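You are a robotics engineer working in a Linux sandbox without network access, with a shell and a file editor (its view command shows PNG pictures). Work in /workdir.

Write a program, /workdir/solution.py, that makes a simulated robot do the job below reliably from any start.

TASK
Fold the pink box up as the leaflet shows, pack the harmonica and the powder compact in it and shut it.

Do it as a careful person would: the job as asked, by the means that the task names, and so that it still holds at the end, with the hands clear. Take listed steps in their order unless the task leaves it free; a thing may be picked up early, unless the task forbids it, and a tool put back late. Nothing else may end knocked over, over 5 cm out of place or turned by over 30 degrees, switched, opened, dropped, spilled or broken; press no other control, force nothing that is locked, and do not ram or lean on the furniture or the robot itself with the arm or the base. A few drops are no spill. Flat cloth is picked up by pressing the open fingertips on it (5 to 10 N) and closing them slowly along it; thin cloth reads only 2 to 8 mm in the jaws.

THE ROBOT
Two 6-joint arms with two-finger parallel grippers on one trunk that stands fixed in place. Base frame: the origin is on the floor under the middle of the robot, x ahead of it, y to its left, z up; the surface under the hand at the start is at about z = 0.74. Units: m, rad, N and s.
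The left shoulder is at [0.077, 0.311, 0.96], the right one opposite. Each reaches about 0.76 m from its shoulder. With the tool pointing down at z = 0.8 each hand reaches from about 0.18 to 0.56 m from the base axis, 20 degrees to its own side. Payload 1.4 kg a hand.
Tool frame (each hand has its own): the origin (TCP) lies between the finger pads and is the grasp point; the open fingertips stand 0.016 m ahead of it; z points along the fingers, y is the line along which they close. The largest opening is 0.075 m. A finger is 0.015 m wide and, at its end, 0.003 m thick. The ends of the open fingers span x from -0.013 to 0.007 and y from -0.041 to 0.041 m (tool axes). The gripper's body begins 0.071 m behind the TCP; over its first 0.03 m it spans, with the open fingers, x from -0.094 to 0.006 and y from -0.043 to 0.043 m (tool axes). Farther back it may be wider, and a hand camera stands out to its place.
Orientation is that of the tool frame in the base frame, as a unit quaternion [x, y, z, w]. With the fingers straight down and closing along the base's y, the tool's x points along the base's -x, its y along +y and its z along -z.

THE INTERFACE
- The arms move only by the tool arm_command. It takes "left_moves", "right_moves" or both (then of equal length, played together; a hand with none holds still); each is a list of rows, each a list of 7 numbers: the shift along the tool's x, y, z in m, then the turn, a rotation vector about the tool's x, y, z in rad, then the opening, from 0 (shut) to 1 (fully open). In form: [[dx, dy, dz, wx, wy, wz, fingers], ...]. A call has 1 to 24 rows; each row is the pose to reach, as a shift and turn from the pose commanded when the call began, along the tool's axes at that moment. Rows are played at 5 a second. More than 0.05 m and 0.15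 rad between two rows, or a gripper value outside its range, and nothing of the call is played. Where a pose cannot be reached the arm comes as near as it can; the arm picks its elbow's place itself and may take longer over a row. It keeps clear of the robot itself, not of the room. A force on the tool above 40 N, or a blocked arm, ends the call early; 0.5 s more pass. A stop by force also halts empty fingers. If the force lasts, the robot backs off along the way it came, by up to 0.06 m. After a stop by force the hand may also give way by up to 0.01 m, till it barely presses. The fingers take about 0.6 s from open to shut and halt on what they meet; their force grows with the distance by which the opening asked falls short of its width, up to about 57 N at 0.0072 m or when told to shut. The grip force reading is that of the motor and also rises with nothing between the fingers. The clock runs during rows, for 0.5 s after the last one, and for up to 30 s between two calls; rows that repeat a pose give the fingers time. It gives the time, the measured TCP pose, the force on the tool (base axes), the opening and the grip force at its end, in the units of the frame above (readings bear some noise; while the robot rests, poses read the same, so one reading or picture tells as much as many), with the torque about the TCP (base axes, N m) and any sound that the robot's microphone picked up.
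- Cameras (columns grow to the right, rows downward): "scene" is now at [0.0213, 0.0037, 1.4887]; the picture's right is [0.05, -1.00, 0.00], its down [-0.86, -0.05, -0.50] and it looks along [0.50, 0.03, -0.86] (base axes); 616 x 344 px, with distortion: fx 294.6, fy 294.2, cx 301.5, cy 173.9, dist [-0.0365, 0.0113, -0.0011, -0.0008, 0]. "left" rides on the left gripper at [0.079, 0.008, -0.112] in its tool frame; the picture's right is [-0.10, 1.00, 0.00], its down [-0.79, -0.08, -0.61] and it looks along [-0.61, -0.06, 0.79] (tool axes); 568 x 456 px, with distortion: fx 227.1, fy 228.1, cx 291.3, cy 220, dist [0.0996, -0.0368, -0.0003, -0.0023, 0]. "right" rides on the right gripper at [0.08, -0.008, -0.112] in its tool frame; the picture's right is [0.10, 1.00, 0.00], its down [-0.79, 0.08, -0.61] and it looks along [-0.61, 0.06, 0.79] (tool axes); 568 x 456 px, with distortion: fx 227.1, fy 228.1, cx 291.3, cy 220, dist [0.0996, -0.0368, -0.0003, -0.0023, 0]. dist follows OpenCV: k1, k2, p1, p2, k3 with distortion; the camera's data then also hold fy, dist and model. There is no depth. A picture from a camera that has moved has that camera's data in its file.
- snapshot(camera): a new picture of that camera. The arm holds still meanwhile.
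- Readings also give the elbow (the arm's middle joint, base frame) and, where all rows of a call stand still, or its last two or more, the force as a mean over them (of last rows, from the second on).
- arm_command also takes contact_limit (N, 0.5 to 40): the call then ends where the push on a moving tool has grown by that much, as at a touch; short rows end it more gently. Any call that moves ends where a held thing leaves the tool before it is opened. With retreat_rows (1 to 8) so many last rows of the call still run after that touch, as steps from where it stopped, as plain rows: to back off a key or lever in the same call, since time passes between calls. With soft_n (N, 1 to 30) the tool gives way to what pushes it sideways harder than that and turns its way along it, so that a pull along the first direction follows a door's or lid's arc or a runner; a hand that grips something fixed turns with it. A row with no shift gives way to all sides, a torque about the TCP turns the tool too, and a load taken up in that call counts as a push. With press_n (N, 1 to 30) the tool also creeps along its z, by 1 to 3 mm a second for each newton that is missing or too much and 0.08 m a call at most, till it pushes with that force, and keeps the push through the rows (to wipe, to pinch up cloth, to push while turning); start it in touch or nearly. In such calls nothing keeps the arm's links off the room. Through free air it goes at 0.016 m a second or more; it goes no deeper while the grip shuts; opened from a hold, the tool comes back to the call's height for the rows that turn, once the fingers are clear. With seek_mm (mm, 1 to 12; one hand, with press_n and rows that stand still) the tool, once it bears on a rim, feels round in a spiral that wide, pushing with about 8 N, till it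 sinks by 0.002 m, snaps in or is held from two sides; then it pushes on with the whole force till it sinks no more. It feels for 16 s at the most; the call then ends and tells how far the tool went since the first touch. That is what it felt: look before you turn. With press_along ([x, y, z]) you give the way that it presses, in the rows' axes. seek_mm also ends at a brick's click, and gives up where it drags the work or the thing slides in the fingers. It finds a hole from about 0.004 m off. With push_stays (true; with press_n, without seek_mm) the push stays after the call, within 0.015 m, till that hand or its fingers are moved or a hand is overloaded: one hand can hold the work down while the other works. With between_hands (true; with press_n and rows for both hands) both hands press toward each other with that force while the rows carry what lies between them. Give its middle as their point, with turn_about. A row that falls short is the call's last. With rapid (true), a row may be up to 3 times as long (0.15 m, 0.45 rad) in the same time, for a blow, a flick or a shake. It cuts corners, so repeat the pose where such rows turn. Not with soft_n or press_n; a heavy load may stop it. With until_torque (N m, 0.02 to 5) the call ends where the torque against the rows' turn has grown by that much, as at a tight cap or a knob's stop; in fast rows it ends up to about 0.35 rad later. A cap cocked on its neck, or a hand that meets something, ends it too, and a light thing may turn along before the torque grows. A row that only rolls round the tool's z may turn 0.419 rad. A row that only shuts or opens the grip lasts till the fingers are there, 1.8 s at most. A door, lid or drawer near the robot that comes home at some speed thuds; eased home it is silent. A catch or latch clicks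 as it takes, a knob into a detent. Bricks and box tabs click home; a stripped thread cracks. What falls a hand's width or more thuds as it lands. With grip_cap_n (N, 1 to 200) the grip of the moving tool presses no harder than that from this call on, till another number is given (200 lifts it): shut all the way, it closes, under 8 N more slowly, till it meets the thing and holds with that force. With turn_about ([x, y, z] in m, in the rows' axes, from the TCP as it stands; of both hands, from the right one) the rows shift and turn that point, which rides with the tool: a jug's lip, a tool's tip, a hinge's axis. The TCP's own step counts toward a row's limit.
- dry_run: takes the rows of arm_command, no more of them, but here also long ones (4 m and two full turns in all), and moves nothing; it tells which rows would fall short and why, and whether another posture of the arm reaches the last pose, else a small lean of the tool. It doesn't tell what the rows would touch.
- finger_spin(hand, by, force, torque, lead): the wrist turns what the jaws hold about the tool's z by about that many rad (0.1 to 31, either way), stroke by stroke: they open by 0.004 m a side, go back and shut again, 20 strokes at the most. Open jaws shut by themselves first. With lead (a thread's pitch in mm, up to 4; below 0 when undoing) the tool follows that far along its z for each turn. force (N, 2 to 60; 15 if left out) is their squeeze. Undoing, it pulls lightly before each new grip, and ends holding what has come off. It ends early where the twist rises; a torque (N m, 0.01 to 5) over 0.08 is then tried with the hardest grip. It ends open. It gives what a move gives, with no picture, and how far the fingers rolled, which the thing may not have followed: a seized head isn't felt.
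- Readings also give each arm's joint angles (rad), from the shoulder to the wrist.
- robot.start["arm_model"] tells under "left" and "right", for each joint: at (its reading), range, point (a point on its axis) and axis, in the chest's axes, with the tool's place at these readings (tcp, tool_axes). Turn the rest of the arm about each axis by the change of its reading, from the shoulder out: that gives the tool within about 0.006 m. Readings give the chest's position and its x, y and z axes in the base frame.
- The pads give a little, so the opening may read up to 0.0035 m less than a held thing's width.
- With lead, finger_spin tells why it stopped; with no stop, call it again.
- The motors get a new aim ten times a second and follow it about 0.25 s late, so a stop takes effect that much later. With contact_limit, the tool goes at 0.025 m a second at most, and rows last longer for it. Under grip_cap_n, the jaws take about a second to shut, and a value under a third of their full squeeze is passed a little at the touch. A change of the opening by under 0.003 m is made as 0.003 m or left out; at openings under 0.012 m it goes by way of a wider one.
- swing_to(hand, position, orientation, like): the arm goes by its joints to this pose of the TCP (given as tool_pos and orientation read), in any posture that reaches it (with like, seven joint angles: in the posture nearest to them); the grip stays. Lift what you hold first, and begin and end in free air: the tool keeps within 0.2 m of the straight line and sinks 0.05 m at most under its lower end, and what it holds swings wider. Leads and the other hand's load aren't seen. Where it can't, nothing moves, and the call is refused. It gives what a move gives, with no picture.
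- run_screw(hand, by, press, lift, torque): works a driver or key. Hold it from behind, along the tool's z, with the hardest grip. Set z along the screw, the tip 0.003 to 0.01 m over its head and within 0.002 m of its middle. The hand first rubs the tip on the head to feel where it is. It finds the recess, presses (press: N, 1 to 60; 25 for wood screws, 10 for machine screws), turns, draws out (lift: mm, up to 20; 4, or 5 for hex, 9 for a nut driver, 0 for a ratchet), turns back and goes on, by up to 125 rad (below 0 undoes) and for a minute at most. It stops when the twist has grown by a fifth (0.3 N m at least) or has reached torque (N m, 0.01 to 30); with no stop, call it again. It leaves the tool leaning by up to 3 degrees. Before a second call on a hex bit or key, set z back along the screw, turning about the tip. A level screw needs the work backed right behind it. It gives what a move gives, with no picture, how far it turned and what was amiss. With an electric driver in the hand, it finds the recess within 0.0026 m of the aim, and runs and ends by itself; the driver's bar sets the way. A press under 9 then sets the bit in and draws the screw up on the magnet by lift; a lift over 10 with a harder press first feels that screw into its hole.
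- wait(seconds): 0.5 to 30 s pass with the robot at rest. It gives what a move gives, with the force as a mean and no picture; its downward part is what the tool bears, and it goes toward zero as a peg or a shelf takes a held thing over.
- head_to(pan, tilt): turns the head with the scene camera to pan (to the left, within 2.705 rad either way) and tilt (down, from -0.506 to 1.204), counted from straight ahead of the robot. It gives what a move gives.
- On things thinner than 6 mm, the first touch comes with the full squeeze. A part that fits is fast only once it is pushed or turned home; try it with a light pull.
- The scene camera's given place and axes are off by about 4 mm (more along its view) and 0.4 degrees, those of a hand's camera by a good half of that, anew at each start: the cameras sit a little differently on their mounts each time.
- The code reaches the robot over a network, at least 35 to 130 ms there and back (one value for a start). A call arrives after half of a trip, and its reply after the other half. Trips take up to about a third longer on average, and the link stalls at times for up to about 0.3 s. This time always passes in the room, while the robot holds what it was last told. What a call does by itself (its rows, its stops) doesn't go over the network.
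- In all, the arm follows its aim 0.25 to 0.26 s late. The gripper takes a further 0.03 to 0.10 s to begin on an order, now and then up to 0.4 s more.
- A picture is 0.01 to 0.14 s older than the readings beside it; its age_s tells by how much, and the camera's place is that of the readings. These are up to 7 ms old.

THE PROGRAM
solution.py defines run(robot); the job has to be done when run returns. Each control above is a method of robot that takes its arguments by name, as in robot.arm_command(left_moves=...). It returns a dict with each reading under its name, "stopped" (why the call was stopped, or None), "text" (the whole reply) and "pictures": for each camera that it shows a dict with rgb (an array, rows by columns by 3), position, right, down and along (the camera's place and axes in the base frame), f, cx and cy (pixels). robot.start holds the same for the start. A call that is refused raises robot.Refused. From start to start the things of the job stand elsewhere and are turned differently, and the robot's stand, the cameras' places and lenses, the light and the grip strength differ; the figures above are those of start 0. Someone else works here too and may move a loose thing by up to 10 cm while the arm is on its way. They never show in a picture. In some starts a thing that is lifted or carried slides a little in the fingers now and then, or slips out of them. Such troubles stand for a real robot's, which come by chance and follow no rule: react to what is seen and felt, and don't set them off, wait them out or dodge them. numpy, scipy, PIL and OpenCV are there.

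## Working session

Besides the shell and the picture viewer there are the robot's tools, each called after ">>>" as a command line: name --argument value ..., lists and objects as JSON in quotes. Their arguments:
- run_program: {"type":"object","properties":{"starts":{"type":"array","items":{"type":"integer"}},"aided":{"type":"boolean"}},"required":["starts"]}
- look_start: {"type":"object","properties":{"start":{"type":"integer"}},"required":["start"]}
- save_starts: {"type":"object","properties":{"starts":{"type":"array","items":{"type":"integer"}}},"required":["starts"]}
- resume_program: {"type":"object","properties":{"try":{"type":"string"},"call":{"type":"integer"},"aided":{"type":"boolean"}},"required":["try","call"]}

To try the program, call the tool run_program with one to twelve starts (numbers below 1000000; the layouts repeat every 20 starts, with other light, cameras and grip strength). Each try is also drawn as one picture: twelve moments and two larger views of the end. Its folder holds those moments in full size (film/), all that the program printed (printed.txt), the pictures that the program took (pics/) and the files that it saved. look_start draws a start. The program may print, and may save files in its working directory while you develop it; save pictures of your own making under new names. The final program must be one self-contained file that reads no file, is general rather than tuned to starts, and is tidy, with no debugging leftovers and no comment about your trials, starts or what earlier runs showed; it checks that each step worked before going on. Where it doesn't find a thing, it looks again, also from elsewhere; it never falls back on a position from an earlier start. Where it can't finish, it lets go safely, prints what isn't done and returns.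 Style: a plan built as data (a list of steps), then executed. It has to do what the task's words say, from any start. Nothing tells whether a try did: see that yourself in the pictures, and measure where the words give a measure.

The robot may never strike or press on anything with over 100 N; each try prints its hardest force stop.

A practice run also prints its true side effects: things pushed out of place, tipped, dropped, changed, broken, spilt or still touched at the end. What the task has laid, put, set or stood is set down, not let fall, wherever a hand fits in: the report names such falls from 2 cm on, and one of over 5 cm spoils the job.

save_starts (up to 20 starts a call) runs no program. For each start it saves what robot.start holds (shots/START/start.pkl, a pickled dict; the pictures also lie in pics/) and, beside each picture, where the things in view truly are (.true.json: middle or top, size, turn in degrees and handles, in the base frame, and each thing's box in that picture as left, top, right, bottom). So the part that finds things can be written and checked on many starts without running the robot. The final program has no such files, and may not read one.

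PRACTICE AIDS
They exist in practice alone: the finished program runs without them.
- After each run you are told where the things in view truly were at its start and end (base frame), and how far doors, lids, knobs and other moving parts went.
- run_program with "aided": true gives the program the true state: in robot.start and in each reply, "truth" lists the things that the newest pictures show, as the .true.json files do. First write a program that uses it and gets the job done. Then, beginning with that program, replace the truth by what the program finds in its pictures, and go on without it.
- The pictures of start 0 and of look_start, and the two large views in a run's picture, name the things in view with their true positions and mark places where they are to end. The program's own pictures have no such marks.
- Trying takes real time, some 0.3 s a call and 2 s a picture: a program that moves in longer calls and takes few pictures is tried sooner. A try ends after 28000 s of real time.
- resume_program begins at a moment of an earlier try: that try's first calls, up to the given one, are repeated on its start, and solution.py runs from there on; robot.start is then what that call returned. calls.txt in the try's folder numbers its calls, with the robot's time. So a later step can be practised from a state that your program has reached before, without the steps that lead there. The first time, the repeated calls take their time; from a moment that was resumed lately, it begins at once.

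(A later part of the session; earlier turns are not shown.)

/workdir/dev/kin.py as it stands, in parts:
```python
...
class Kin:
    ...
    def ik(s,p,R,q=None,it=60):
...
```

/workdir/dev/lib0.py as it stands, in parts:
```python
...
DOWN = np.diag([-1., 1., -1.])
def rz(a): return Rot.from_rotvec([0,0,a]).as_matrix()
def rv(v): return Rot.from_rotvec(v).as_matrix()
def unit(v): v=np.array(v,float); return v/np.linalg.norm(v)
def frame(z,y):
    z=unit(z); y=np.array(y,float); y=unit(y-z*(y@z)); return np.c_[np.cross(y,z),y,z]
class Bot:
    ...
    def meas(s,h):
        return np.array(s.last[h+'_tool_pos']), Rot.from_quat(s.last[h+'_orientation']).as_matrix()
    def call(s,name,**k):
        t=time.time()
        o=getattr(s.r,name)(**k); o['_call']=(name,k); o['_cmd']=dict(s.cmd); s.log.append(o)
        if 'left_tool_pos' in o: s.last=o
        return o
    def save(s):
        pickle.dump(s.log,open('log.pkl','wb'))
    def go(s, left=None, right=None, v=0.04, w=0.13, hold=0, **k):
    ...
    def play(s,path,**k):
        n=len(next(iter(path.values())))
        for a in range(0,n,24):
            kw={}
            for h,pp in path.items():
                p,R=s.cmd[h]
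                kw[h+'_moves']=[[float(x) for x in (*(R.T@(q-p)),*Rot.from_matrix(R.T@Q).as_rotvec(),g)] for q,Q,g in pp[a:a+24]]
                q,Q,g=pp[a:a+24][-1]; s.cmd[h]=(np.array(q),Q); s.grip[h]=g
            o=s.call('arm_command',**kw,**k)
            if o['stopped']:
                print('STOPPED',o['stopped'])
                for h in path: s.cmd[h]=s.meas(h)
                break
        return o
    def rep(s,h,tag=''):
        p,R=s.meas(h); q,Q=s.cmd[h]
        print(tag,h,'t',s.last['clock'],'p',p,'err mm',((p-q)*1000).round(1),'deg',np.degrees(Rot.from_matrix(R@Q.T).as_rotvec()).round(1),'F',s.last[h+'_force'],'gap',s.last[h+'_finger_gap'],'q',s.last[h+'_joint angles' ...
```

```bash
cd /workdir; cat > /tmp/t.py <<'EOF'
import sys; sys.path.insert(0,'dev')
from kin import *; from lib0 import *
L=pickle.load(open('runs/003_start17/log.pkl','rb'))
K={h:Kin(L[0],h) for h in ('left','right')}
z=unit([0.8,0.5,-0.5]); 
p=np.array([0.47,-0.04,0.92])
n=unit(np.cross(z,[0,0,1]))*-1; up=np.cross(z,n); 
if up[2]<0: up=-up
n2=unit(n*0.85+up*0.53)
print(n,up,n2)
for roll in [0,90,-90,180]:
    R=frame(z,n2)@rz(np.radians(roll))
    q,e,m=K['right'].ik(p,R,[0.5,0.6,1.8,0,1.0,0]); print(roll,R[:,0].round(1),q,round(e,4),round(m,2))
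c=p-0.07*z+0.25*n2
for roll in range(0,360,45):
    R=frame(-n2,z)@rz(np.radians(roll))@rv([0,0.12,0]); pl=c-R@[0.079,0.008,-0.112]
    q,e,m=K['left'].ik(pl,R); print(roll,pl,q,round(e,4),round(m,2))
EOF
python3 /tmp/t.py
```

```text
[-0.53   0.848 -0.   ] [0.3971 0.2482 0.8836] [-0.2396  0.8509  0.4675]
0 [-0.6  0.2 -0.7] [ 0.502   0.2602  2.1844 -0.3858  1.5206  0.5309] 0.0 0.87
90 [-0.2  0.9  0.5] [ 0.4541  0.3345  2.3733 -0.6473  1.4783  2.0595] 0.004 0.0
-90 [ 0.2 -0.9 -0.5] [ 0.674   0.2759  2.2255 -0.4404  1.6725 -0.9591] 0.0 0.83
180 [ 0.6 -0.2  0.7] [ 0.6532  0.368   2.4225 -0.7303  1.6545 -2.0595] 0.0983 0.0
0 [0.4207 0.0181 1.0657] [ 0.4192  0.2967  1.3884  0.7404  0.8245 -0.065 ] 0.0 0.79
45 [0.3728 0.0035 1.0677] [ 0.6216  0.0111  1.7143  0.5557  1.0551 -0.6451] 0.0 0.98
90 [0.3329 0.0087 1.0377] [ 0.7805 -0.2639  2.2012  0.2172  1.2345 -1.2859] 0.0 0.77
135 [0.3245 0.0307 0.9934] [ 0.7174 -0.3463  2.6414 -0.2257  1.1708 -2.0595] 0.0013 0.0
180 [0.3524 0.0565 0.9608] [ 0.3464  0.1106  2.7681 -0.7392  0.7711  2.0595] 0.2422 0.0
225 [0.4004 0.0711 0.9588] [ 0.1943  0.2684  2.3752 -0.3334  0.5663  2.0595] 0.0433 0.0
270 [0.4402 0.0658 0.9888] [0.1739 0.406  1.8527 0.2461 0.5323 1.3166] 0.0 0.5
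315 [0.4486 0.0439 1.0331] [0.2606 0.4394 1.4416 0.6509 0.6375 0.5526] 0.0 0.6
```

```bash
cd /workdir; sed -i "s/            if o\['stopped'\]:/            if 'out of reach' in o['text']: o['stopped']=[l for l in o['text'].split(chr(10)) if 'out of reach' in l]\n            if o['stopped']:/" dev/lib0.py; cat > dev/e2.py <<'EOF'
def run(robot):
    b=Bot(robot)
    z=unit([0.8,0.5,-0.5]); p=np.array([0.47,-0.04,0.92]); n2=unit([-0.2396,0.8509,0.4675])
    c=p-0.07*z+0.25*n2
    R=frame(-n2,z)@rz(np.radians(0))@rv([0,0.12,0]); pl=c-R@[0.079,0.008,-0.112]
    b.go(left=(pl,R)); b.rep('left')
    for a,g in [(0,1),(0,0),(-90,0),(-90,1),(75,1),(75,0)]:
        Q=frame(z,n2)@rz(np.radians(a)); ax=p+frame(z,n2)@[-0.044,0,0]
        b.go(right=(ax+Q@[0.044,0,0],Q,g),hold=3); b.rep('right')
        b.call('snapshot',camera='left')
    b.save()
EOF
cat dev/lib0.py dev/e2.py > solution.py
```

```text
(no output)
```

>>> run_program --starts '[17]' --aided true

```text
start 17: the program ran to its end; ended at 24 s after 14 calls; force stops 0; side effects: none; picture: runs/004_start17/film.png
truly, at the start (base frame, m): pink box middle [0.337, 0.015, 0.741], turned 13.0 degrees; harmonica middle [0.53, 0.145, 0.749], turned -82.0 degrees; pink box inside top [0.336, 0.017, 0.743], turned 13.0 degrees; powder compact middle [0.559, -0.231, 0.748], turned -105.0 degrees; cedar ring middle [0.285, 0.455, 0.79], turned -81.0 degrees; folded orange t-shirt middle [0.286, 0.46, 0.771], turned -89.0 degrees; cedar block middle [0.245, -0.485, 0.779], turned -73.0 degrees; brush middle [0.32, -0.485, 0.784], turned -88.0 degrees; folded grey shorts middle [0.286, -0.482, 0.763], turned -89.0 degrees; folded red t-shirt middle [0.285, 0.452, 0.75], turned -91.0 degrees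; folded black shorts middle [0.273, -0.492, 0.747], turned -91.0 degrees; pink box lid flap middle [0.271, 0.312, 0.741], turned to 0.0 degrees (shut 90.0, open 0.0); blue shorts middle [0.521, 0.43, 0.775], its own corners (two of the hem, then the upper outer ends) [[0.472, 0.446, 0.745], [0.514, 0.33, 0.745], [0.555, 0.379, 0.745], [0.552, 0.423, 0.745]], the middle of its top edge [0.615, 0.459, 0.749], 26% lying open; tub middle [0.517, 0.43, 0.777], turned -90.0 degrees; green t-shirt middle [0.52, -0.451, 0.776], its own corners (two of the hem, then the upper outer ends) [[0.441, -0.455, 0.745], [0.513, -0.447, 0.745], [0.569, -0.549, 0.745], [0.465, -0.374, 0.745]], the middle of its top edge [0.604, -0.474, 0.749], 21% lying open; pink box lid middle [0.292, 0.218, 0.741], turned to 0.0 degrees (shut 90.0, open 0.0)
truly, at the end (base frame, m): pink box middle [0.337, 0.015, 0.741], turned 13.0 degrees; harmonica middle [0.53, 0.145, 0.749], turned -82.0 degrees; pink box inside top [0.336, 0.017, 0.743], turned 13.0 degrees; powder compact middle [0.559, -0.231, 0.748], turned -105.0 degrees; pink box right front ear middle [0.467, -0.061, 0.741], turned to -0.0 degrees (shut 90.0, open 0.0); pink box right side middle [0.445, 0.039, 0.741], turned to -0.0 degrees (shut 90.0, open 0.0); pink box front wall middle [0.36, -0.089, 0.741], turned to -0.0 degrees (shut 90.0, open 0.0); pink box wall top middle [0.367, -0.121, 0.741], turned to -0.0 degrees (shut 90.0, open 0.0); pink box right back ear middle [0.423, 0.14, 0.741], turned to 0.0 degrees (shut 90.0, open 0.0); pink box inner wall middle [0.374, -0.152, 0.741], turned to -0.0 degrees (shut 90.0, open 0.0); pink box back wall middle [0.313, 0.119, 0.741], turned to -0.0 degrees (shut 90.0, open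 0.0); pink box left front ear middle [0.251, -0.109, 0.741], turned to -0.0 degrees (shut 90.0, open 0.0); pink box left side middle [0.228, -0.009, 0.741], turned to -0.0 degrees (shut 90.0, open 0.0); pink box right lid wing middle [0.388, 0.243, 0.741], turned to 0.0 degrees (shut 90.0, open 0.0); pink box left back ear middle [0.206, 0.091, 0.741], turned to 0.0 degrees (shut 90.0, open 0.0); pink box lid middle [0.292, 0.218, 0.741], turned to 0.0 degrees (shut 90.0, open 0.0)
truly, parts that move: pink box lid flap turns from 90 (shut) to 0 (open) degrees: 0 at the start, 0 to 0 on the way, 0 at the end; pink box lid turns from 90 (shut) to 0 (open) degrees: 0 at the start, 0 to 0 on the way, 0 at the end; pink box right side turns from 90 (shut) to 0 (open) degrees: -0 at the start, -0 to -0 on the way, -0 at the end; pink box right front ear turns from 90 (shut) to 0 (open) degrees: -0 at the start, -0 to -0 on the way, -0 at the end; pink box right back ear turns from 90 (shut) to 0 (open) degrees: 0 at the start, 0 to 0 on the way, 0 at the end; pink box front wall turns from 90 (shut) to 0 (open) degrees: -0 at the start, -0 to -0 on the way, -0 at the end; pink box back wall turns from 90 (shut) to 0 (open) degrees: -0 at the start, -0 to -0 on the way, -0 at the end; pink box wall top turns from 90 (shut) to 0 (open) degrees: -0 at the start, -0 to -0 on the way, -0 at the end
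 left t 3.0 p [0.4189 0.021  1.0647] err mm [-1.8  2.9 -1. ] deg [0.8 0.  0.4] F [-2.2, 2.2, -1.6] gap 0.0751 q [0.419, 0.288, 0.0, 1.396, 0.75, 0.836, -0.07]
 right t 6.8 p [ 0.4667 -0.0427  0.9181] err mm [-3.3 -2.7 -1.9] deg [-0.2  0.5  0.1] F [-3.1, -2.5, 1.0] gap 0.0751 q [0.499, 0.251, 0.0, 2.197, -0.382, 1.513, 0.529]
 right t 8.9 p [ 0.4681 -0.0421  0.9183] err mm [-1.9 -2.1 -1.7] deg [-0.3  0.4 -0.2] F [-1.5, -1.4, 1.0] gap 0.0 q [0.501, 0.255, 0.0, 2.192, -0.382, 1.524, 0.529]
 right t 12.8 p [ 0.5083 -0.0856  0.9368] err mm [0.6 2.3 4.4] deg [ 0.3 -0.2 -0.1] F [0.5, 0.1, 2.1] gap 0.0 q [0.506, 0.257, 0.0, 2.175, -0.377, 1.525, -1.035]
 right t 14.9 p [ 0.5076 -0.0863  0.9351] err mm [-0.1  1.6  2.7] deg [ 0.1 -0.2 -0.1] F [-0.2, -0.9, -0.4] gap 0.0743 q [0.506, 0.257, 0.0, 2.182, -0.384, 1.525, -1.037]
 right t 21.6 p [ 0.4809 -0.0123  0.9671] err mm [ 0.9 -0.7  2.8] deg [-0.2 -0.2  0.3] F [1.5, 0.3, 0.7] gap 0.0743 q [0.497, 0.257, 0.0, 2.176, -0.375, 1.515, 1.831]
 right t 23.5 p [ 0.4807 -0.0127  0.9668] err mm [ 0.7 -1.1  2.5] deg [ 0.1 -0.1 -0. ] F [-0.1, -0.6, 0.8] gap 0.0 q [0.499, 0.257, 0.0, 2.183, -0.384, 1.518, 1.84]
```

```bash
cd /workdir; cat > /tmp/t.py <<'EOF'
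import sys,glob; sys.path.insert(0,'dev')
from lib0 import *
import cv2
L=pickle.load(open(sorted(glob.glob('runs/*/log.pkl'))[-1],'rb'))
out=[]
for i,o in enumerate(L):
    if 'right_tool_pos' in o: last=o
    if i and 'left' in o['pictures']:
        P=o['pictures']['left']; p=np.array(last['right_tool_pos']); R=Rot.from_quat(last['right_orientation']).as_matrix()
        k=len(out); s=0.0005
        u,v=np.meshgrid((np.arange(560)-280)*s,np.arange(560)*s-0.22)
        X=np.stack([u,0*u,v],-1) if k<2 else np.stack([0*u-0.02,u,v],-1)
        W=X@R.T+p-P['position']; C=W@np.array([P['right'],P['down'],P['along']]).T
        uv,_=cv2.projectPoints(C.reshape(-1,3),np.zeros(3),np.zeros(3),np.array([[P['f'],0,P['cx']],[0,P['fy'],P['cy']],[0,0,1]]),P['dist'])
        uv=uv.reshape(560,560,2).astype(np.float32)
        im=cv2.remap(P['rgb'],uv[...,0],uv[...,1],cv2.INTER_CUBIC)
        im=(255*(im/255)**0.6).astype(np.uint8)
        for g in range(0,560,40):
            im[g,::4]=(0,255,255) if g!=440 else (255,0,0); im[::4,g]=(0,255,255) if g!=280 else (255,0,0)
        print((P['position']-p)@R)
        out.append(im)
cv2.imwrite('v/a.png',np.vstack([np.hstack(out[:3]),np.hstack(out[3:])])[...,::-1])
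EOF
python3 /tmp/t.py
```

```text
[-0.0005  0.2552 -0.069 ]
[ 0.0002  0.2545 -0.0716]
[-0.293   0.0488 -0.07  ]
[-0.2941  0.0466 -0.0706]
[ 0.2118  0.0208 -0.0699]
[ 0.2123  0.0195 -0.07  ]
```

View /workdir/v/a.png

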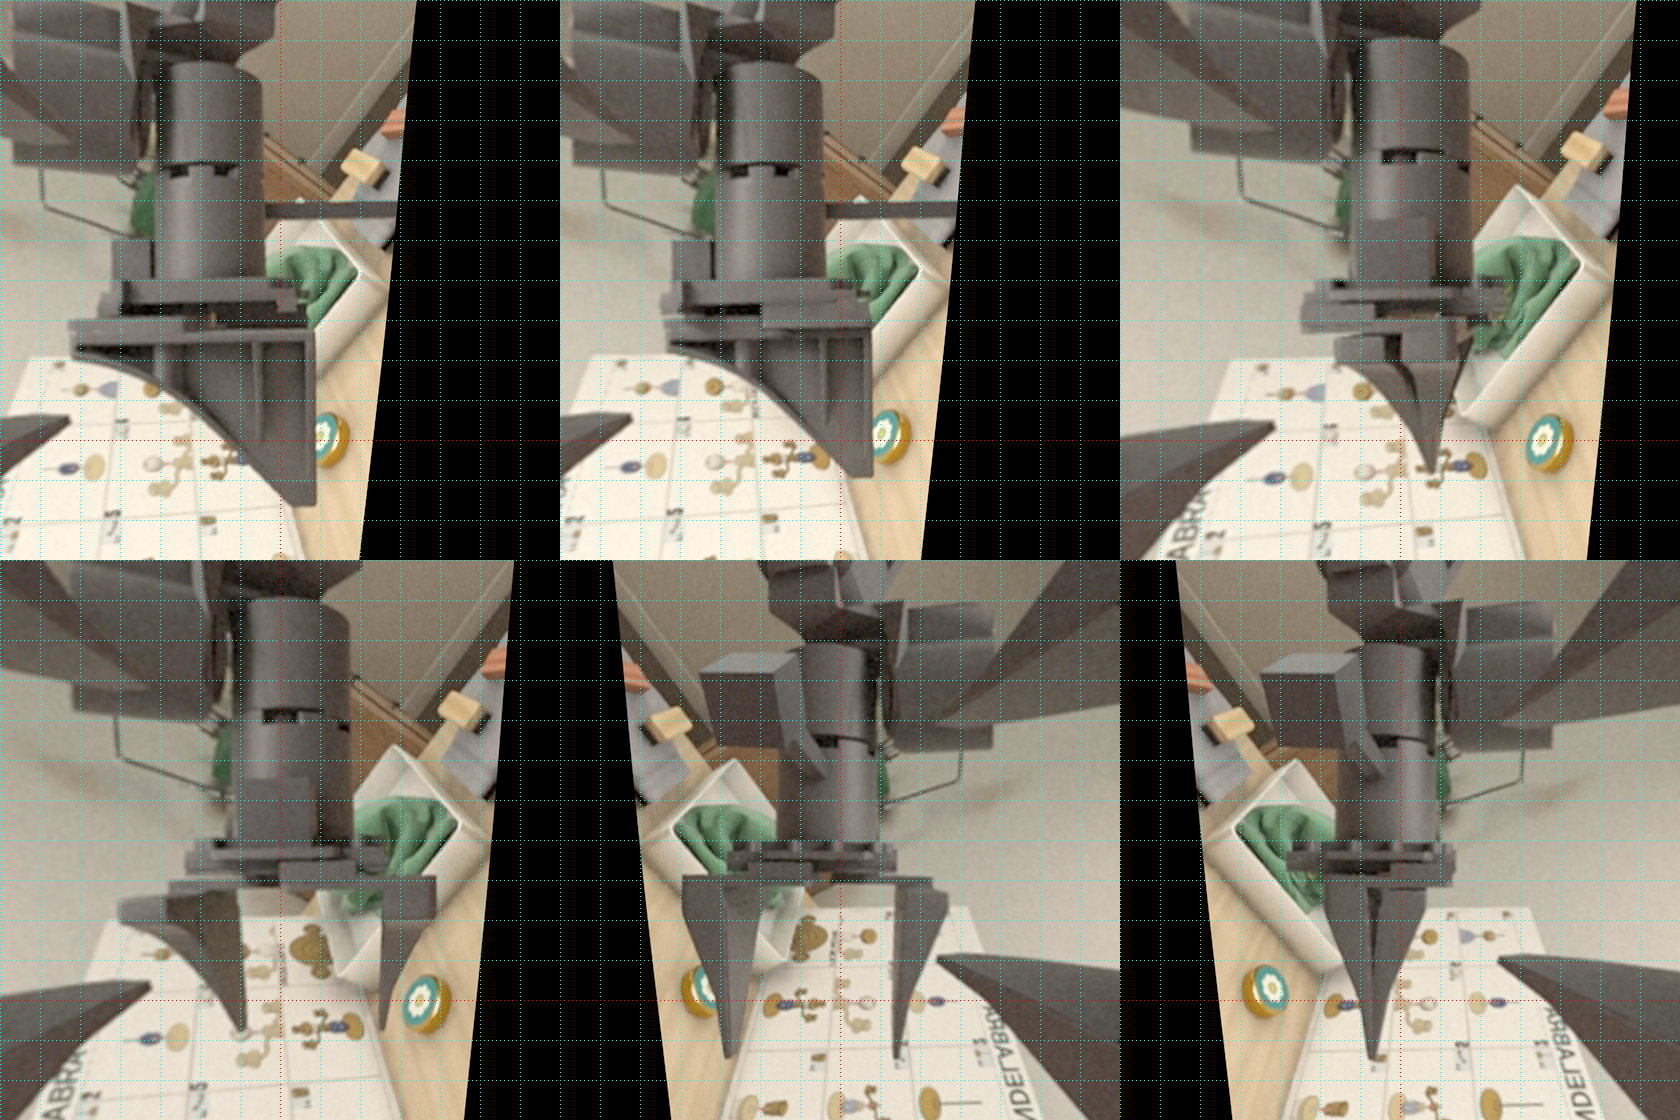

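```bash
cd /workdir; cat > dev/e3.py <<'EOF'
def run(robot):
    b=Bot(robot)
    t=[t for t in robot.start['truth'] if t['name']=='pink box'][0] if isinstance(robot.start['truth'],list) else None
    print(str(robot.start['truth'])[:300])
    c=np.array(t['centre']); B=rz(np.radians(t['yaw']))
    T=DOWN@rv([0,0.35,0])
    for h,pts in (('left',[(0.0,0.25),(0.08,0.2),(0.08,0.08),(0.0,0.12)]),('right',[(0.0,-0.1),(0.09,-0.1),(0.05,0.02)])):
        for u,v in pts:
            p=c+B@[u+0.02,v,0]; p[2]=0.83
            b.go(**{h:(p,B@T,1)}); b.rep(h); b.call('snapshot',camera=h)
        b.go(**{h:([0.3,0.35 if h=='left' else -0.35,0.95],DOWN)})
    b.call('head_to',pan=0.0,tilt=1.1)
    b.call('snapshot',camera='scene')
    b.save()
EOF
cat dev/lib0.py dev/e3.py > solution.py
```

```text
(no output)
```

>>> run_program --starts '[4]' --aided true

```text
start 4: the program ran to its end; ended at 15 s after 18 calls; force stops 0; side effects: none; picture: runs/005_start4/film.png
truly, at the start (base frame, m): pink box middle [0.399, 0.114, 0.741], turned 19.0 degrees; harmonica middle [0.577, 0.249, 0.749], turned 132.0 degrees; pink box inside top [0.398, 0.116, 0.743], turned 19.0 degrees; powder compact middle [0.606, -0.133, 0.748], turned -73.0 degrees; cedar ring middle [0.335, 0.555, 0.79], turned -81.0 degrees; folded orange t-shirt middle [0.336, 0.56, 0.771], turned -89.0 degrees; cedar block middle [0.295, -0.385, 0.779], turned -73.0 degrees; folded red t-shirt middle [0.335, 0.552, 0.75], turned -91.0 degrees; brush middle [0.37, -0.385, 0.784], turned -88.0 degrees; folded grey shorts middle [0.336, -0.382, 0.763], turned -89.0 degrees; folded black shorts middle [0.323, -0.392, 0.747], turned -91.0 degrees; pink box lid flap middle [0.299,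 0.401, 0.741], turned to 0.0 degrees (shut 90.0, open 0.0); pink box lid middle [0.331, 0.31, 0.741], turned to 0.0 degrees (shut 90.0, open 0.0); pink box right lid wing middle [0.423, 0.346, 0.741], turned to 0.0 degrees (shut 90.0, open 0.0); blue shorts middle [0.571, 0.53, 0.775], its own corners (two of the hem, then the upper outer ends) [[0.522, 0.546, 0.745], [0.564, 0.43, 0.745], [0.605, 0.478, 0.745], [0.602, 0.523, 0.745]], the middle of its top edge [0.665, 0.559, 0.749], 26% lying open; tub middle [0.567, 0.53, 0.777], turned -90.0 degrees
truly, at the end (base frame, m): pink box middle [0.399, 0.114, 0.741], turned 19.0 degrees; harmonica middle [0.577, 0.249, 0.749], turned 132.0 degrees; pink box inside top [0.398, 0.116, 0.743], turned 19.0 degrees; powder compact middle [0.606, -0.133, 0.748], turned -73.0 degrees; cedar block middle [0.295, -0.385, 0.779], turned -73.0 degrees; brush middle [0.37, -0.385, 0.784], turned -88.0 degrees; folded grey shorts middle [0.336, -0.382, 0.763], turned -89.0 degrees; folded black shorts middle [0.323, -0.392, 0.747], turned -91.0 degrees; pink box lid middle [0.331, 0.31, 0.741], turned to 0.0 degrees (shut 90.0, open 0.0); pink box lid flap middle [0.299, 0.401, 0.741], turned to 0.0 degrees (shut 90.0, open 0.0); pink box left lid wing middle [0.236, 0.28, 0.741], turned to 0.0 degrees (shut 90.0, open 0.0); pink box right lid wing middle [0.423, 0.346, 0.741], turned to 0.0 degrees (shut 90.0, open 0.0); pink box back wall middle [0.364, 0.214, 0.741], turned to -0.0 degrees (shut 90.0, open 0.0); cedar ring middle [0.335, 0.555, 0.79], turned -81.0 degrees; pink box left back ear middle [0.26, 0.174, 0.741], turned to 0.0 degrees (shut 90.0, open 0.0); folded orange t-shirt middle [0.336, 0.56, 0.771], turned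 -89.0 degrees
truly, parts that move: pink box lid flap turns from 90 (shut) to 0 (open) degrees: 0 at the start, 0 to 0 on the way, 0 at the end; pink box lid turns from 90 (shut) to 0 (open) degrees: 0 at the start, 0 to 0 on the way, 0 at the end; pink box right lid wing turns from 90 (shut) to 0 (open) degrees: 0 at the start, 0 to 0 on the way, 0 at the end; pink box left lid wing turns from 90 (shut) to 0 (open) degrees: 0 at the start, 0 to 0 on the way, 0 at the end; pink box back wall turns from 90 (shut) to 0 (open) degrees: -0 at the start, -0 to -0 on the way, -0 at the end; pink box right back ear turns from 90 (shut) to 0 (open) degrees: 0 at the start, 0 to 0 on the way, 0 at the end; pink box left back ear turns from 90 (shut) to 0 (open) degrees: 0 at the start, 0 to 0 on the way, 0 at the end; pink box right side turns from 90 (shut) to 0 (open) degrees: -0 at the start, -0 to -0 on the way, -0 at the end
[{'name': 'pink box', 'centre': [0.399, 0.114, 0.741], 'size': [0.163, 0.153, 0.003], 'yaw': 19.0, 'tilt': 0, 'foot_top_z': [0.74, 0.743]}, {'name': 'harmonica', 'centre': [0.577, 0.249, 0.749], 'size': [0.102, 0.027, 0.019], 'yaw': 132.0, 'tilt': 0, 'foot_top_z': [0.74, 0.759]}, {'name': 'pink box 
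 left t 2.0 p [0.3346 0.3574 0.8304] err mm [-1.9  0.5  0.4] deg [ 0.3  0.1 -0.4] F [0.6, 0.2, 1.5] gap 0.075 q [-0.236, 0.674, 0.0, 1.658, 1.159, 1.545, 0.087]
 left t 3.2 p [0.4266 0.338  0.832 ] err mm [-1.8  2.3  2. ] deg [ 0.5 -0.5 -0.2] F [-9.1, -1.5, 0.1] gap 0.075 q [-0.148, 1.004, 0.0, 1.04, 1.435, 1.517, 0.171]
STOPPED ['left hand out of reach, approached as far as the arm can: row 3 (row 3: joint 4 at its end (1 is at the shoulder); short by 0.039 m and 0.0 rad)']
 left t 4.4 p [0.4543 0.2612 0.8319] err mm [0. 0. 0.] deg [0. 0. 0.] F [-10.3, 1.1, 0.0] gap 0.075 q [0.017, 1.129, 0.0, 0.794, 1.538, 1.461, 0.323]
 left t 5.6 p [0.3794 0.2334 0.8233] err mm [ 0.6 -0.6 -6.7] deg [0.  0.6 0.3] F [5.8, 0.5, -1.5] gap 0.075 q [0.084, 0.812, 0.0, 1.443, 1.218, 1.431, 0.398]
STOPPED ['right hand out of reach, approached as far as the arm can: row 10 (row 10: joint 4 at its end (1 is at the shoulder); short by 0.034 m and 0.035 rad)']
 right t 9.8 p [ 0.4017 -0.1083  0.879 ] err mm [0. 0. 0.] deg [0. 0. 0.] F [-10.2, -5.6, -1.1] gap 0.075 q [0.469, 0.958, 0.0, 0.888, 1.527, 1.536, 0.232]
STOPPED ['right hand out of reach, approached as far as the arm can: row 1 (row 1: joint 4 at its end (1 is at the shoulder); short by 0.033 m and 0.017 rad)']
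 right t 10.7 p [ 0.4015 -0.1074  0.8785] err mm [0. 0. 0.] deg [0. 0. 0.] F [-5.6, -3.3, -0.8] gap 0.075 q [0.471, 0.962, 0.0, 0.885, 1.527, 1.531, 0.232]
STOPPED ['right hand out of reach, approached as far as the arm can: row 1 (row 1: joint 4 at its end (1 is at the shoulder); short by 0.034 m and 0.017 rad)']
 right t 11.5 p [ 0.4029 -0.1035  0.8762] err mm [0. 0. 0.] deg [0. 0. 0.] F [-6.3, -3.4, -0.8] gap 0.075 q [0.476, 0.976, 0.0, 0.866, 1.527, 1.529, 0.236]
```

```bash
cd /workdir; cat > dev/cam.py <<'EOF'
import numpy as np, cv2
def project(P,W):
    W=np.asarray(W,float); C=(W-P['position'])@np.array([P['right'],P['down'],P['along']]).T
    z=np.maximum(C[...,2],1e-3); x=C[...,0]/z; y=C[...,1]/z; k1,k2,p1,p2,k3=P['dist']; r2=np.minimum(x*x+y*y,3.2)
    d=1+k1*r2+k2*r2*r2
    return np.stack([P['f']*(x*d+2*p1*x*y+p2*(r2+2*x*x))+P['cx'],P['fy']*(y*d+p1*(r2+2*y*y)+2*p2*x*y)+P['cy']],-1)
def ray(P,uv):
    uv=np.asarray(uv,float).reshape(-1,1,2)
    n=cv2.undistortPointsIter(uv,np.array([[P['f'],0,P['cx']],[0,P['fy'],P['cy']],[0,0,1]]),np.array(P['dist']),None,None,(3,50,1e-8)).reshape(-1,2)
    return np.c_[n,np.ones(len(n))]@np.array([P['right'],P['down'],P['along']])
def onplane(P,uv,z):
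    d=ray(P,uv); return P['position']+d*((z-P['position'][2])/d[:,2])[:,None]
EOF
cat > /tmp/t.py <<'EOF'
import sys,glob; sys.path.insert(0,'dev')
from lib0 import *; from cam import *
L=pickle.load(open(sorted(glob.glob('runs/*/log.pkl'))[-1],'rb'))
c=np.array([0.399,0.114,0.743]); B=rz(np.radians(19))
out=[]
s=0.001
v,u=np.meshgrid(0.36-np.arange(600)*s,0.17-np.arange(340)*s)
X=np.stack([u,v,0*u],-1)@B.T+c
for i,o in enumerate(L):
    for n,P in o['pictures'].items():
        if i==0: continue
        uv=project(P,X).astype(np.float32); im=cv2.remap(P['rgb'],uv[...,0],uv[...,1],cv2.INTER_CUBIC)
        for yy in [-0.0765,0.0765,0.136,0.2787,-0.1354]: im[::6,int(round((0.36-yy)/s))]=(0,255,255)
        for xx in [-0.0816,0.0816]: im[int(round((0.17-xx)/s)),::6]=(0,255,255)
        out.append(im)
out=[out[i] for i in (0,1,2,3,4,7)]
cv2.imwrite('v/a.png',np.vstack([np.hstack(out[:3]),np.hstack(out[3:])])[...,::-1])
EOF
python3 /tmp/t.py
```

```text
(no output)
```

View /workdir/v/a.png

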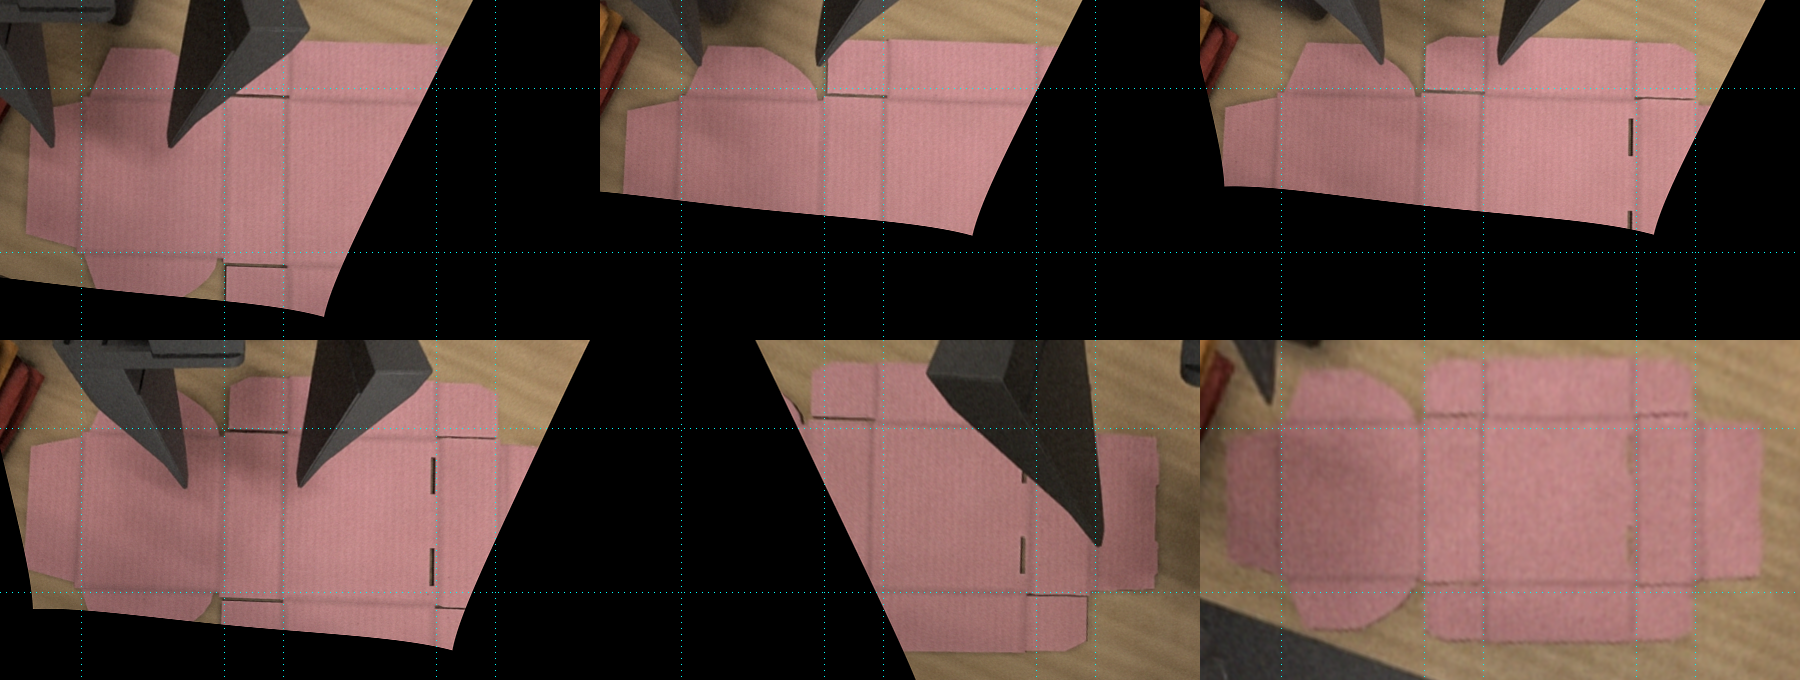

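```bash
cd /workdir; cat > dev/fit0.py <<'EOF'
import numpy as np, cv2
from scipy.ndimage import map_coordinates, gaussian_filter
from scipy.spatial.transform import Rotation as Rot
HALF=np.array([(0,-200.5),(77,-200.5),(77,-136),(82,-135),(84,-132.5),(128,-132.5),(139,-112),(141,-73),(141,73),(139,112),(128,132.5),(84,132.5),(81,137),
 (77,143),(95,151),(112,170),(124,195),(128.5,210),(128.5,253),(79,274),(75,278.7),(64,328.7),(0,328.7)])/1000
def pinkness(rgb):
    f=gaussian_filter(rgb.astype(np.float32),(0.7,0.7,0)); return (f[...,0]+f[...,2]-2*f[...,1])/(f.sum(2)+30)
def outline(step=0.005):
    P=np.vstack([HALF,HALF[::-1][1:]*[-1,1]]); pts=[];nr=[]
    for a,b in zip(P[:-1],P[1:]):
        L=np.linalg.norm(b-a)
        if L<0.012: continue
        n=int(L/step); t=(b-a)/L
        for k in range(n): pts.append(a+(b-a)*(k+.5)/n); nr.append([t[1],-t[0]])
    return np.array(pts),np.array(nr)
def moved(P,d):
    Q=dict(P); R=Rot.from_rotvec(d[3:]).as_matrix()
    for k in ('right','down','along'): Q[k]=R@P[k]
    Q['position']=P['position']+d[:3]; return Q
def fitcam(P,c,B,keep=None):
    m=pinkness(P['rgb']); lum=P['rgb'].astype(np.float32).mean(2); pts,nr=outline()
    if keep is not None: k=keep(pts); pts,nr=pts[k],nr[k]
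    X=np.c_[pts,0*pts[:,0]]@B.T+c; N=np.c_[nr,0*pts[:,0]]@B.T; d=np.zeros(6); h,w=m.shape
    for rng in (25,18,12,8,5,4,3):
        Q=moved(P,d); uv=project(Q,X); T=project(Q,X+0.001*np.cross([0,0,1],N))-uv; n=np.c_[T[:,1],-T[:,0]]; n/=np.linalg.norm(n,axis=1)[:,None]+1e-9
        n*=np.sign((n*(project(Q,X+0.001*N)-uv)).sum(1))[:,None]
        s=np.arange(-rng-3,rng+3.01,0.5); S=uv[:,None]+n[:,None]*s[None,:,None]
        pr=map_coordinates(m,[S[...,1],S[...,0]],order=1,mode='nearest'); pl=map_coordinates(lum,[S[...,1],S[...,0]],order=1,mode='nearest')
        g=gaussian_filter(pr,(0,1.5),order=(0,1))[:,6:-6]; j=g.argmin(1)+6; i=np.arange(len(j))
        ok=(pr[i,j-6]-pr[i,j+6]>0.05)&(pl[i,j+6]>0.62*pl[i,j-6])&(uv[:,0]>4)&(uv[:,0]<w-4)&(uv[:,1]>4)&(uv[:,1]<h-4)&((X-Q['position'])@Q['along']>0.03)
        tgt=uv+n*s[j][:,None]
        for _ in range(4):
            f=lambda d:((project(moved(P,d),X[ok])-tgt[ok])*n[ok]).sum(1)
            r=f(d); J=np.stack([(f(d+1e-5*e)-r)/1e-5 for e in np.eye(6)],1); W=1/(1+(r/(0.25*rng))**2)
            pri=1/np.array([.01]*3+[.05]*3)**2
            d=d-np.linalg.solve(J.T@(J*W[:,None])+np.diag(pri),J.T@(W*r)+pri*d)
    return moved(P,d),d,ok.sum(),np.median(abs(r))
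EOF
cat > /tmp/t.py <<'EOF'
import sys,glob; sys.path.insert(0,'dev')
from lib0 import *; from cam import *
exec(open('dev/fit0.py').read())
s=0.00033
v,u=np.meshgrid(0.345-np.arange(1720)*s,0.16-np.arange(970)*s)
acc=0;ws=0
for run,c,yaw in (('005_start4',[0.399,0.114,0.743],19),('002_start18',[0.34,-0.044,0.743],12)):
  L=pickle.load(open(f'runs/{run}/log.pkl','rb')); c=np.array(c); B=rz(np.radians(yaw))
  X=np.stack([u,v,0*u],-1)@B.T+c
  for i,o in enumerate(L):
    if 'left_tool_pos' in o: last=o
    for n,P in o['pictures'].items():
        if i==0 or (run[2]=='2' and i==4): continue
        Q,d,k,res=fitcam(P,c,B)
        if n=='scene': print(n,d,k,res); continue
        p=np.array(last[n+'_tool_pos']); pt=Q['position']+rv(d[3:])@(p-P['position'])
        print(n,'cam',(d[:3]*1000).round(1),'deg',np.degrees(d[3:]).round(1),'tcp',((pt-p)*1000).round(1),k,round(res,2))
        for sg in (1,-1):
            X=np.stack([u*sg,v,0*u],-1)@B.T+c
            uv=project(Q,X).astype(np.float32); im=cv2.remap(P['rgb'],uv[...,0],uv[...,1],cv2.INTER_CUBIC).astype(np.float32)
            D=X-Q['position']; dist=np.linalg.norm(D,axis=2)
            mask=cv2.erode(((P['rgb'][...,0].astype(int)-P['rgb'][...,1]>12)&(P['rgb'][...,0]>70)).astype(np.uint8),np.ones((1,1)))
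            mask=cv2.erode(cv2.morphologyEx(mask,cv2.MORPH_CLOSE,np.ones((9,9))),np.ones((7,7)))
            w=cv2.remap(mask.astype(np.float32),uv[...,0],uv[...,1],cv2.INTER_LINEAR)/dist**6
            acc=acc+im*w[...,None]; ws=ws+w
im=(acc/(ws[...,None]+1e-6)).clip(0,255).astype(np.uint8)
for yy in np.arange(-0.22,0.34,0.02): im[::8,int(round((0.345-yy)/s))]=(0,255,255) if abs(yy*10-round(yy*10))>0.01 else (0,0,255)
for xx in np.arange(-0.14,0.15,0.02): im[int(round((0.16-xx)/s)),::8]=(0,255,255) if abs(xx*10-round(xx*10))>0.01 else (0,0,255)
for p in HALF: cv2.circle(im,(int((0.345-p[1])/s),int((0.16-p[0])/s)),2,(255,255,0),-1)
cv2.imwrite('v/a.png',im[:520,:,::-1])
EOF
python3 /tmp/t.py
```

```text
left cam [-15.8  -7.3  -7.6] deg [ 1.5 -4.4  1.8] tcp [-5.8 -2.4 -4.2] 98 0.5
left cam [-8.  10.4 -6.5] deg [-2.  -3.3  0.9] tcp [-0.3  6.5 -4.2] 99 0.41
left cam [-0.4  3.8 -5.4] deg [-0.4 -1.4  1.6] tcp [ 2.7  4.1 -4.5] 111 0.48
left cam [-7.1 -8.1 -5.4] deg [ 1.6 -2.6  2.5] tcp [-1.3 -2.7 -3.5] 114 0.75
right cam [3.7 3.4 2.1] deg [-1.7 -0.1  0.5] tcp [3.8 0.1 1.8] 125 0.47
right cam [5.1 3.6 2.4] deg [-1.7  0.1  0.5] tcp [4.6 0.3 1.8] 129 0.45
right cam [2.3 4.  1.6] deg [-1.8 -0.5  0.6] tcp [3.2 0.5 1.5] 134 0.53
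scene [ 0.002   0.0018 -0.0019 -0.0067  0.0103  0.0003] 299 0.47787783528166333
left cam [18.5  4.1  8.2] deg [ 1.8  4.7 -0.4] tcp [9.  7.  1.9] 161 0.5
right cam [  1.9 -10.7  -3.3] deg [-1.6  0.   1.1] tcp [  1.6 -12.2  -3.6] 131 0.53
right cam [11.   0.2  5.9] deg [-2.   3.3  0.5] tcp [ 4.3 -3.2  1.3] 87 0.49
scene [-0.0099 -0.0002  0.0042  0.0008 -0.0014 -0.0048] 230 0.4421056719671414
```

View /workdir/v/a.png

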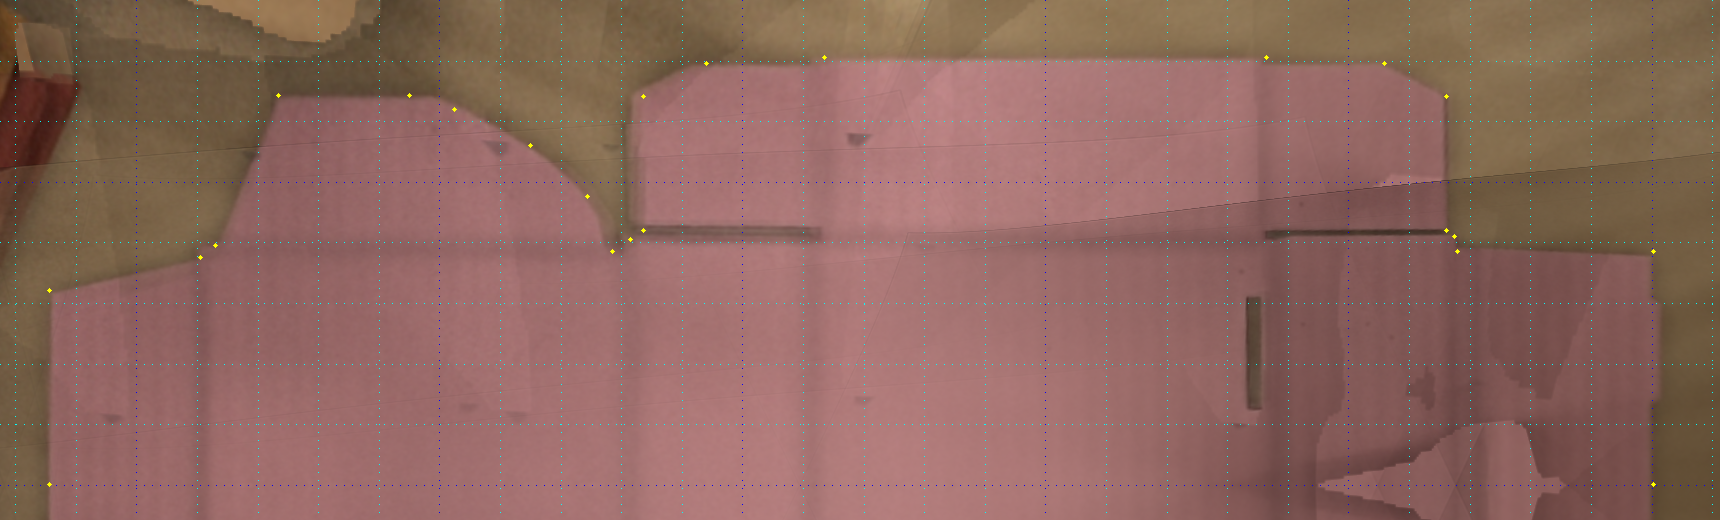

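```bash
cd /workdir; python3 - <<'EOF'
import re
s=open('dev/fit0.py').read()
s=re.sub(r"HALF=np.array\(.*?\)/1000","""HALF=np.array([(0,-200),(28,-200),(28,-203),(61,-203),(61,-200),(76,-200),(79,-137),(82,-135),(84,-132.5),(128,-132.5),(138.6,-112),(138.6,-73),(140.6,-73),(140.6,73),(138.6,73),(138.6,113),(128,134.5),(84,134.5),(81,137),
 (79,144),(92.3,148.6),(112,170),(128.3,200.5),(128.3,253),(80,273),(75,278.7),(64,328.5),(0,328.5)])/1000""",s,flags=re.S)
open('dev/fit0.py','w').write(s)
EOF
cat > dev/lib1.py <<'EOF'
SHORT={'left side':'Ls','right side':'Rs','left front ear':'LFe','right front ear':'RFe','left back ear':'LBe','right back ear':'RBe','front wall':'FW','wall top':'WT','inner wall':'IW','back wall':'BW','lid':'Lid','lid flap':'Flap','left lid wing':'Lw','right lid wing':'Rw'}
class Exp(Bot):
    def __init__(s,robot):
        super().__init__(robot)
        s.kin={h:Kin(START,h) for h in ('left','right')} if 'START' in globals() else None
        s.err={h:(np.zeros(3),np.eye(3)) for h in ('left','right')}
        s.truth(robot.start)
    def truth(s,o,show=False):
        a={}
        for t in o.get('truth',[]):
            if t['name']=='pink box':
                s.c=np.array(t['centre']); s.c[2]=0.74; s.B=rz(np.radians(t['yaw'])); a['box']=(*t['centre'],t['yaw'],t['tilt'])
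            elif t['name'][9:] in SHORT and 'now' in t: a[SHORT[t['name'][9:]]]=t['now']
        if show: print('   TRUTH',' '.join(f'{k}={v}' for k,v in a.items()))
        return a
    def W(s,u,v,w): return s.c+s.B@np.array([u,v,w])/1000
    def look(s,h,keep=None):
        o=s.call('snapshot',camera=h); P=o['pictures'][h]; s.truth(o,True)
        Q,d,k,res=fitcam(P,s.c+[0,0,0.003],s.B,keep); p,R=s.meas(h)
        pt=Q['position']+rv(d[3:])@(p-P['position']); s.err[h]=(pt-p,rv(d[3:]))
        print('   LOOK',h,'tcp',((pt-p)*1000).round(1),'deg',np.degrees(d[3:]).round(1),k,round(res,2))
    def tgt(s,h,pb,Rb,g,tip=(0,0,16)):
        R=s.B@Rb; p=s.W(*pb)-R@np.array(tip)/1000; e,E=s.err[h]
        return {h:(p-e,E.T@R,g)}
    def where(s,h,tip=(0,0,16),tag=''):
        p,R=s.meas(h); e,E=s.err[h]; q,Q=s.cmd[h]
        x=s.B.T@(p+e+E@R@np.array(tip)/1000-s.c)*1000
        lag=s.B.T@(p+R@np.array(tip)/1000-q-Q@np.array(tip)/1000)*1000
        print(f"#{len(s.log)-1}",tag,h[0],'tip',x.round(1),'lag',lag.round(1),'F',(s.B.T@s.last[h+'_force']).round(1),'gap',s.last[h+'_finger_gap'],[l for l in s.last['text'].split('\n') if 'sound' in l or 'heard' in l] or '')
    def peek(s,cam='scene'):
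        return s.truth(s.call('snapshot',camera=cam),True)
def tilt(az,t):
    a=np.radians(az); t=np.radians(t); return np.array([np.cos(a)*np.sin(t),np.sin(a)*np.sin(t),-np.cos(t)])
EOF
cat > dev/mk.sh <<'EOF'
#!/bin/bash
cd /workdir; cat dev/lib0.py dev/kin.py dev/cam.py dev/fit0.py dev/lib1.py "$@" > solution.py
EOF
chmod +x dev/mk.sh
cat > dev/e4.py <<'EOF'
def run(robot):
    b=Exp(robot)
    b.go(**b.tgt('left',(0,-20,60),DOWN,0)); b.look('left')
    b.go(**b.tgt('left',(0,-20,10),DOWN,0)); b.where('left')
    for z in (3,-2,-7,-12):
        b.go(**b.tgt('left',(0,-20,z),DOWN,0),hold=2); b.where('left')
    R=frame(tilt(90,45),[0,1,0]); tip=(0,-39,16)
    b.go(**b.tgt('right',(0,-225,120),R,1,tip))
    b.go(**b.tgt('right',(0,-225,20),R,1,tip)); b.look('right')
    b.go(**b.tgt('right',(0,-220,8),R,1,tip)); b.look('right'); b.where('right',tip)
    for z in (3,0,-3,-6):
        b.go(**b.tgt('right',(0,-220,z),R,1,tip),hold=2); b.where('right',tip)
    for v in range(-205,-160,8):
        b.go(**b.tgt('right',(0,v,-4),R,1,tip),v=0.005); b.where('right',tip); b.peek('right')
    b.peek()
    b.save()
EOF
dev/mk.sh dev/e4.py
```

```text
(no output)
```

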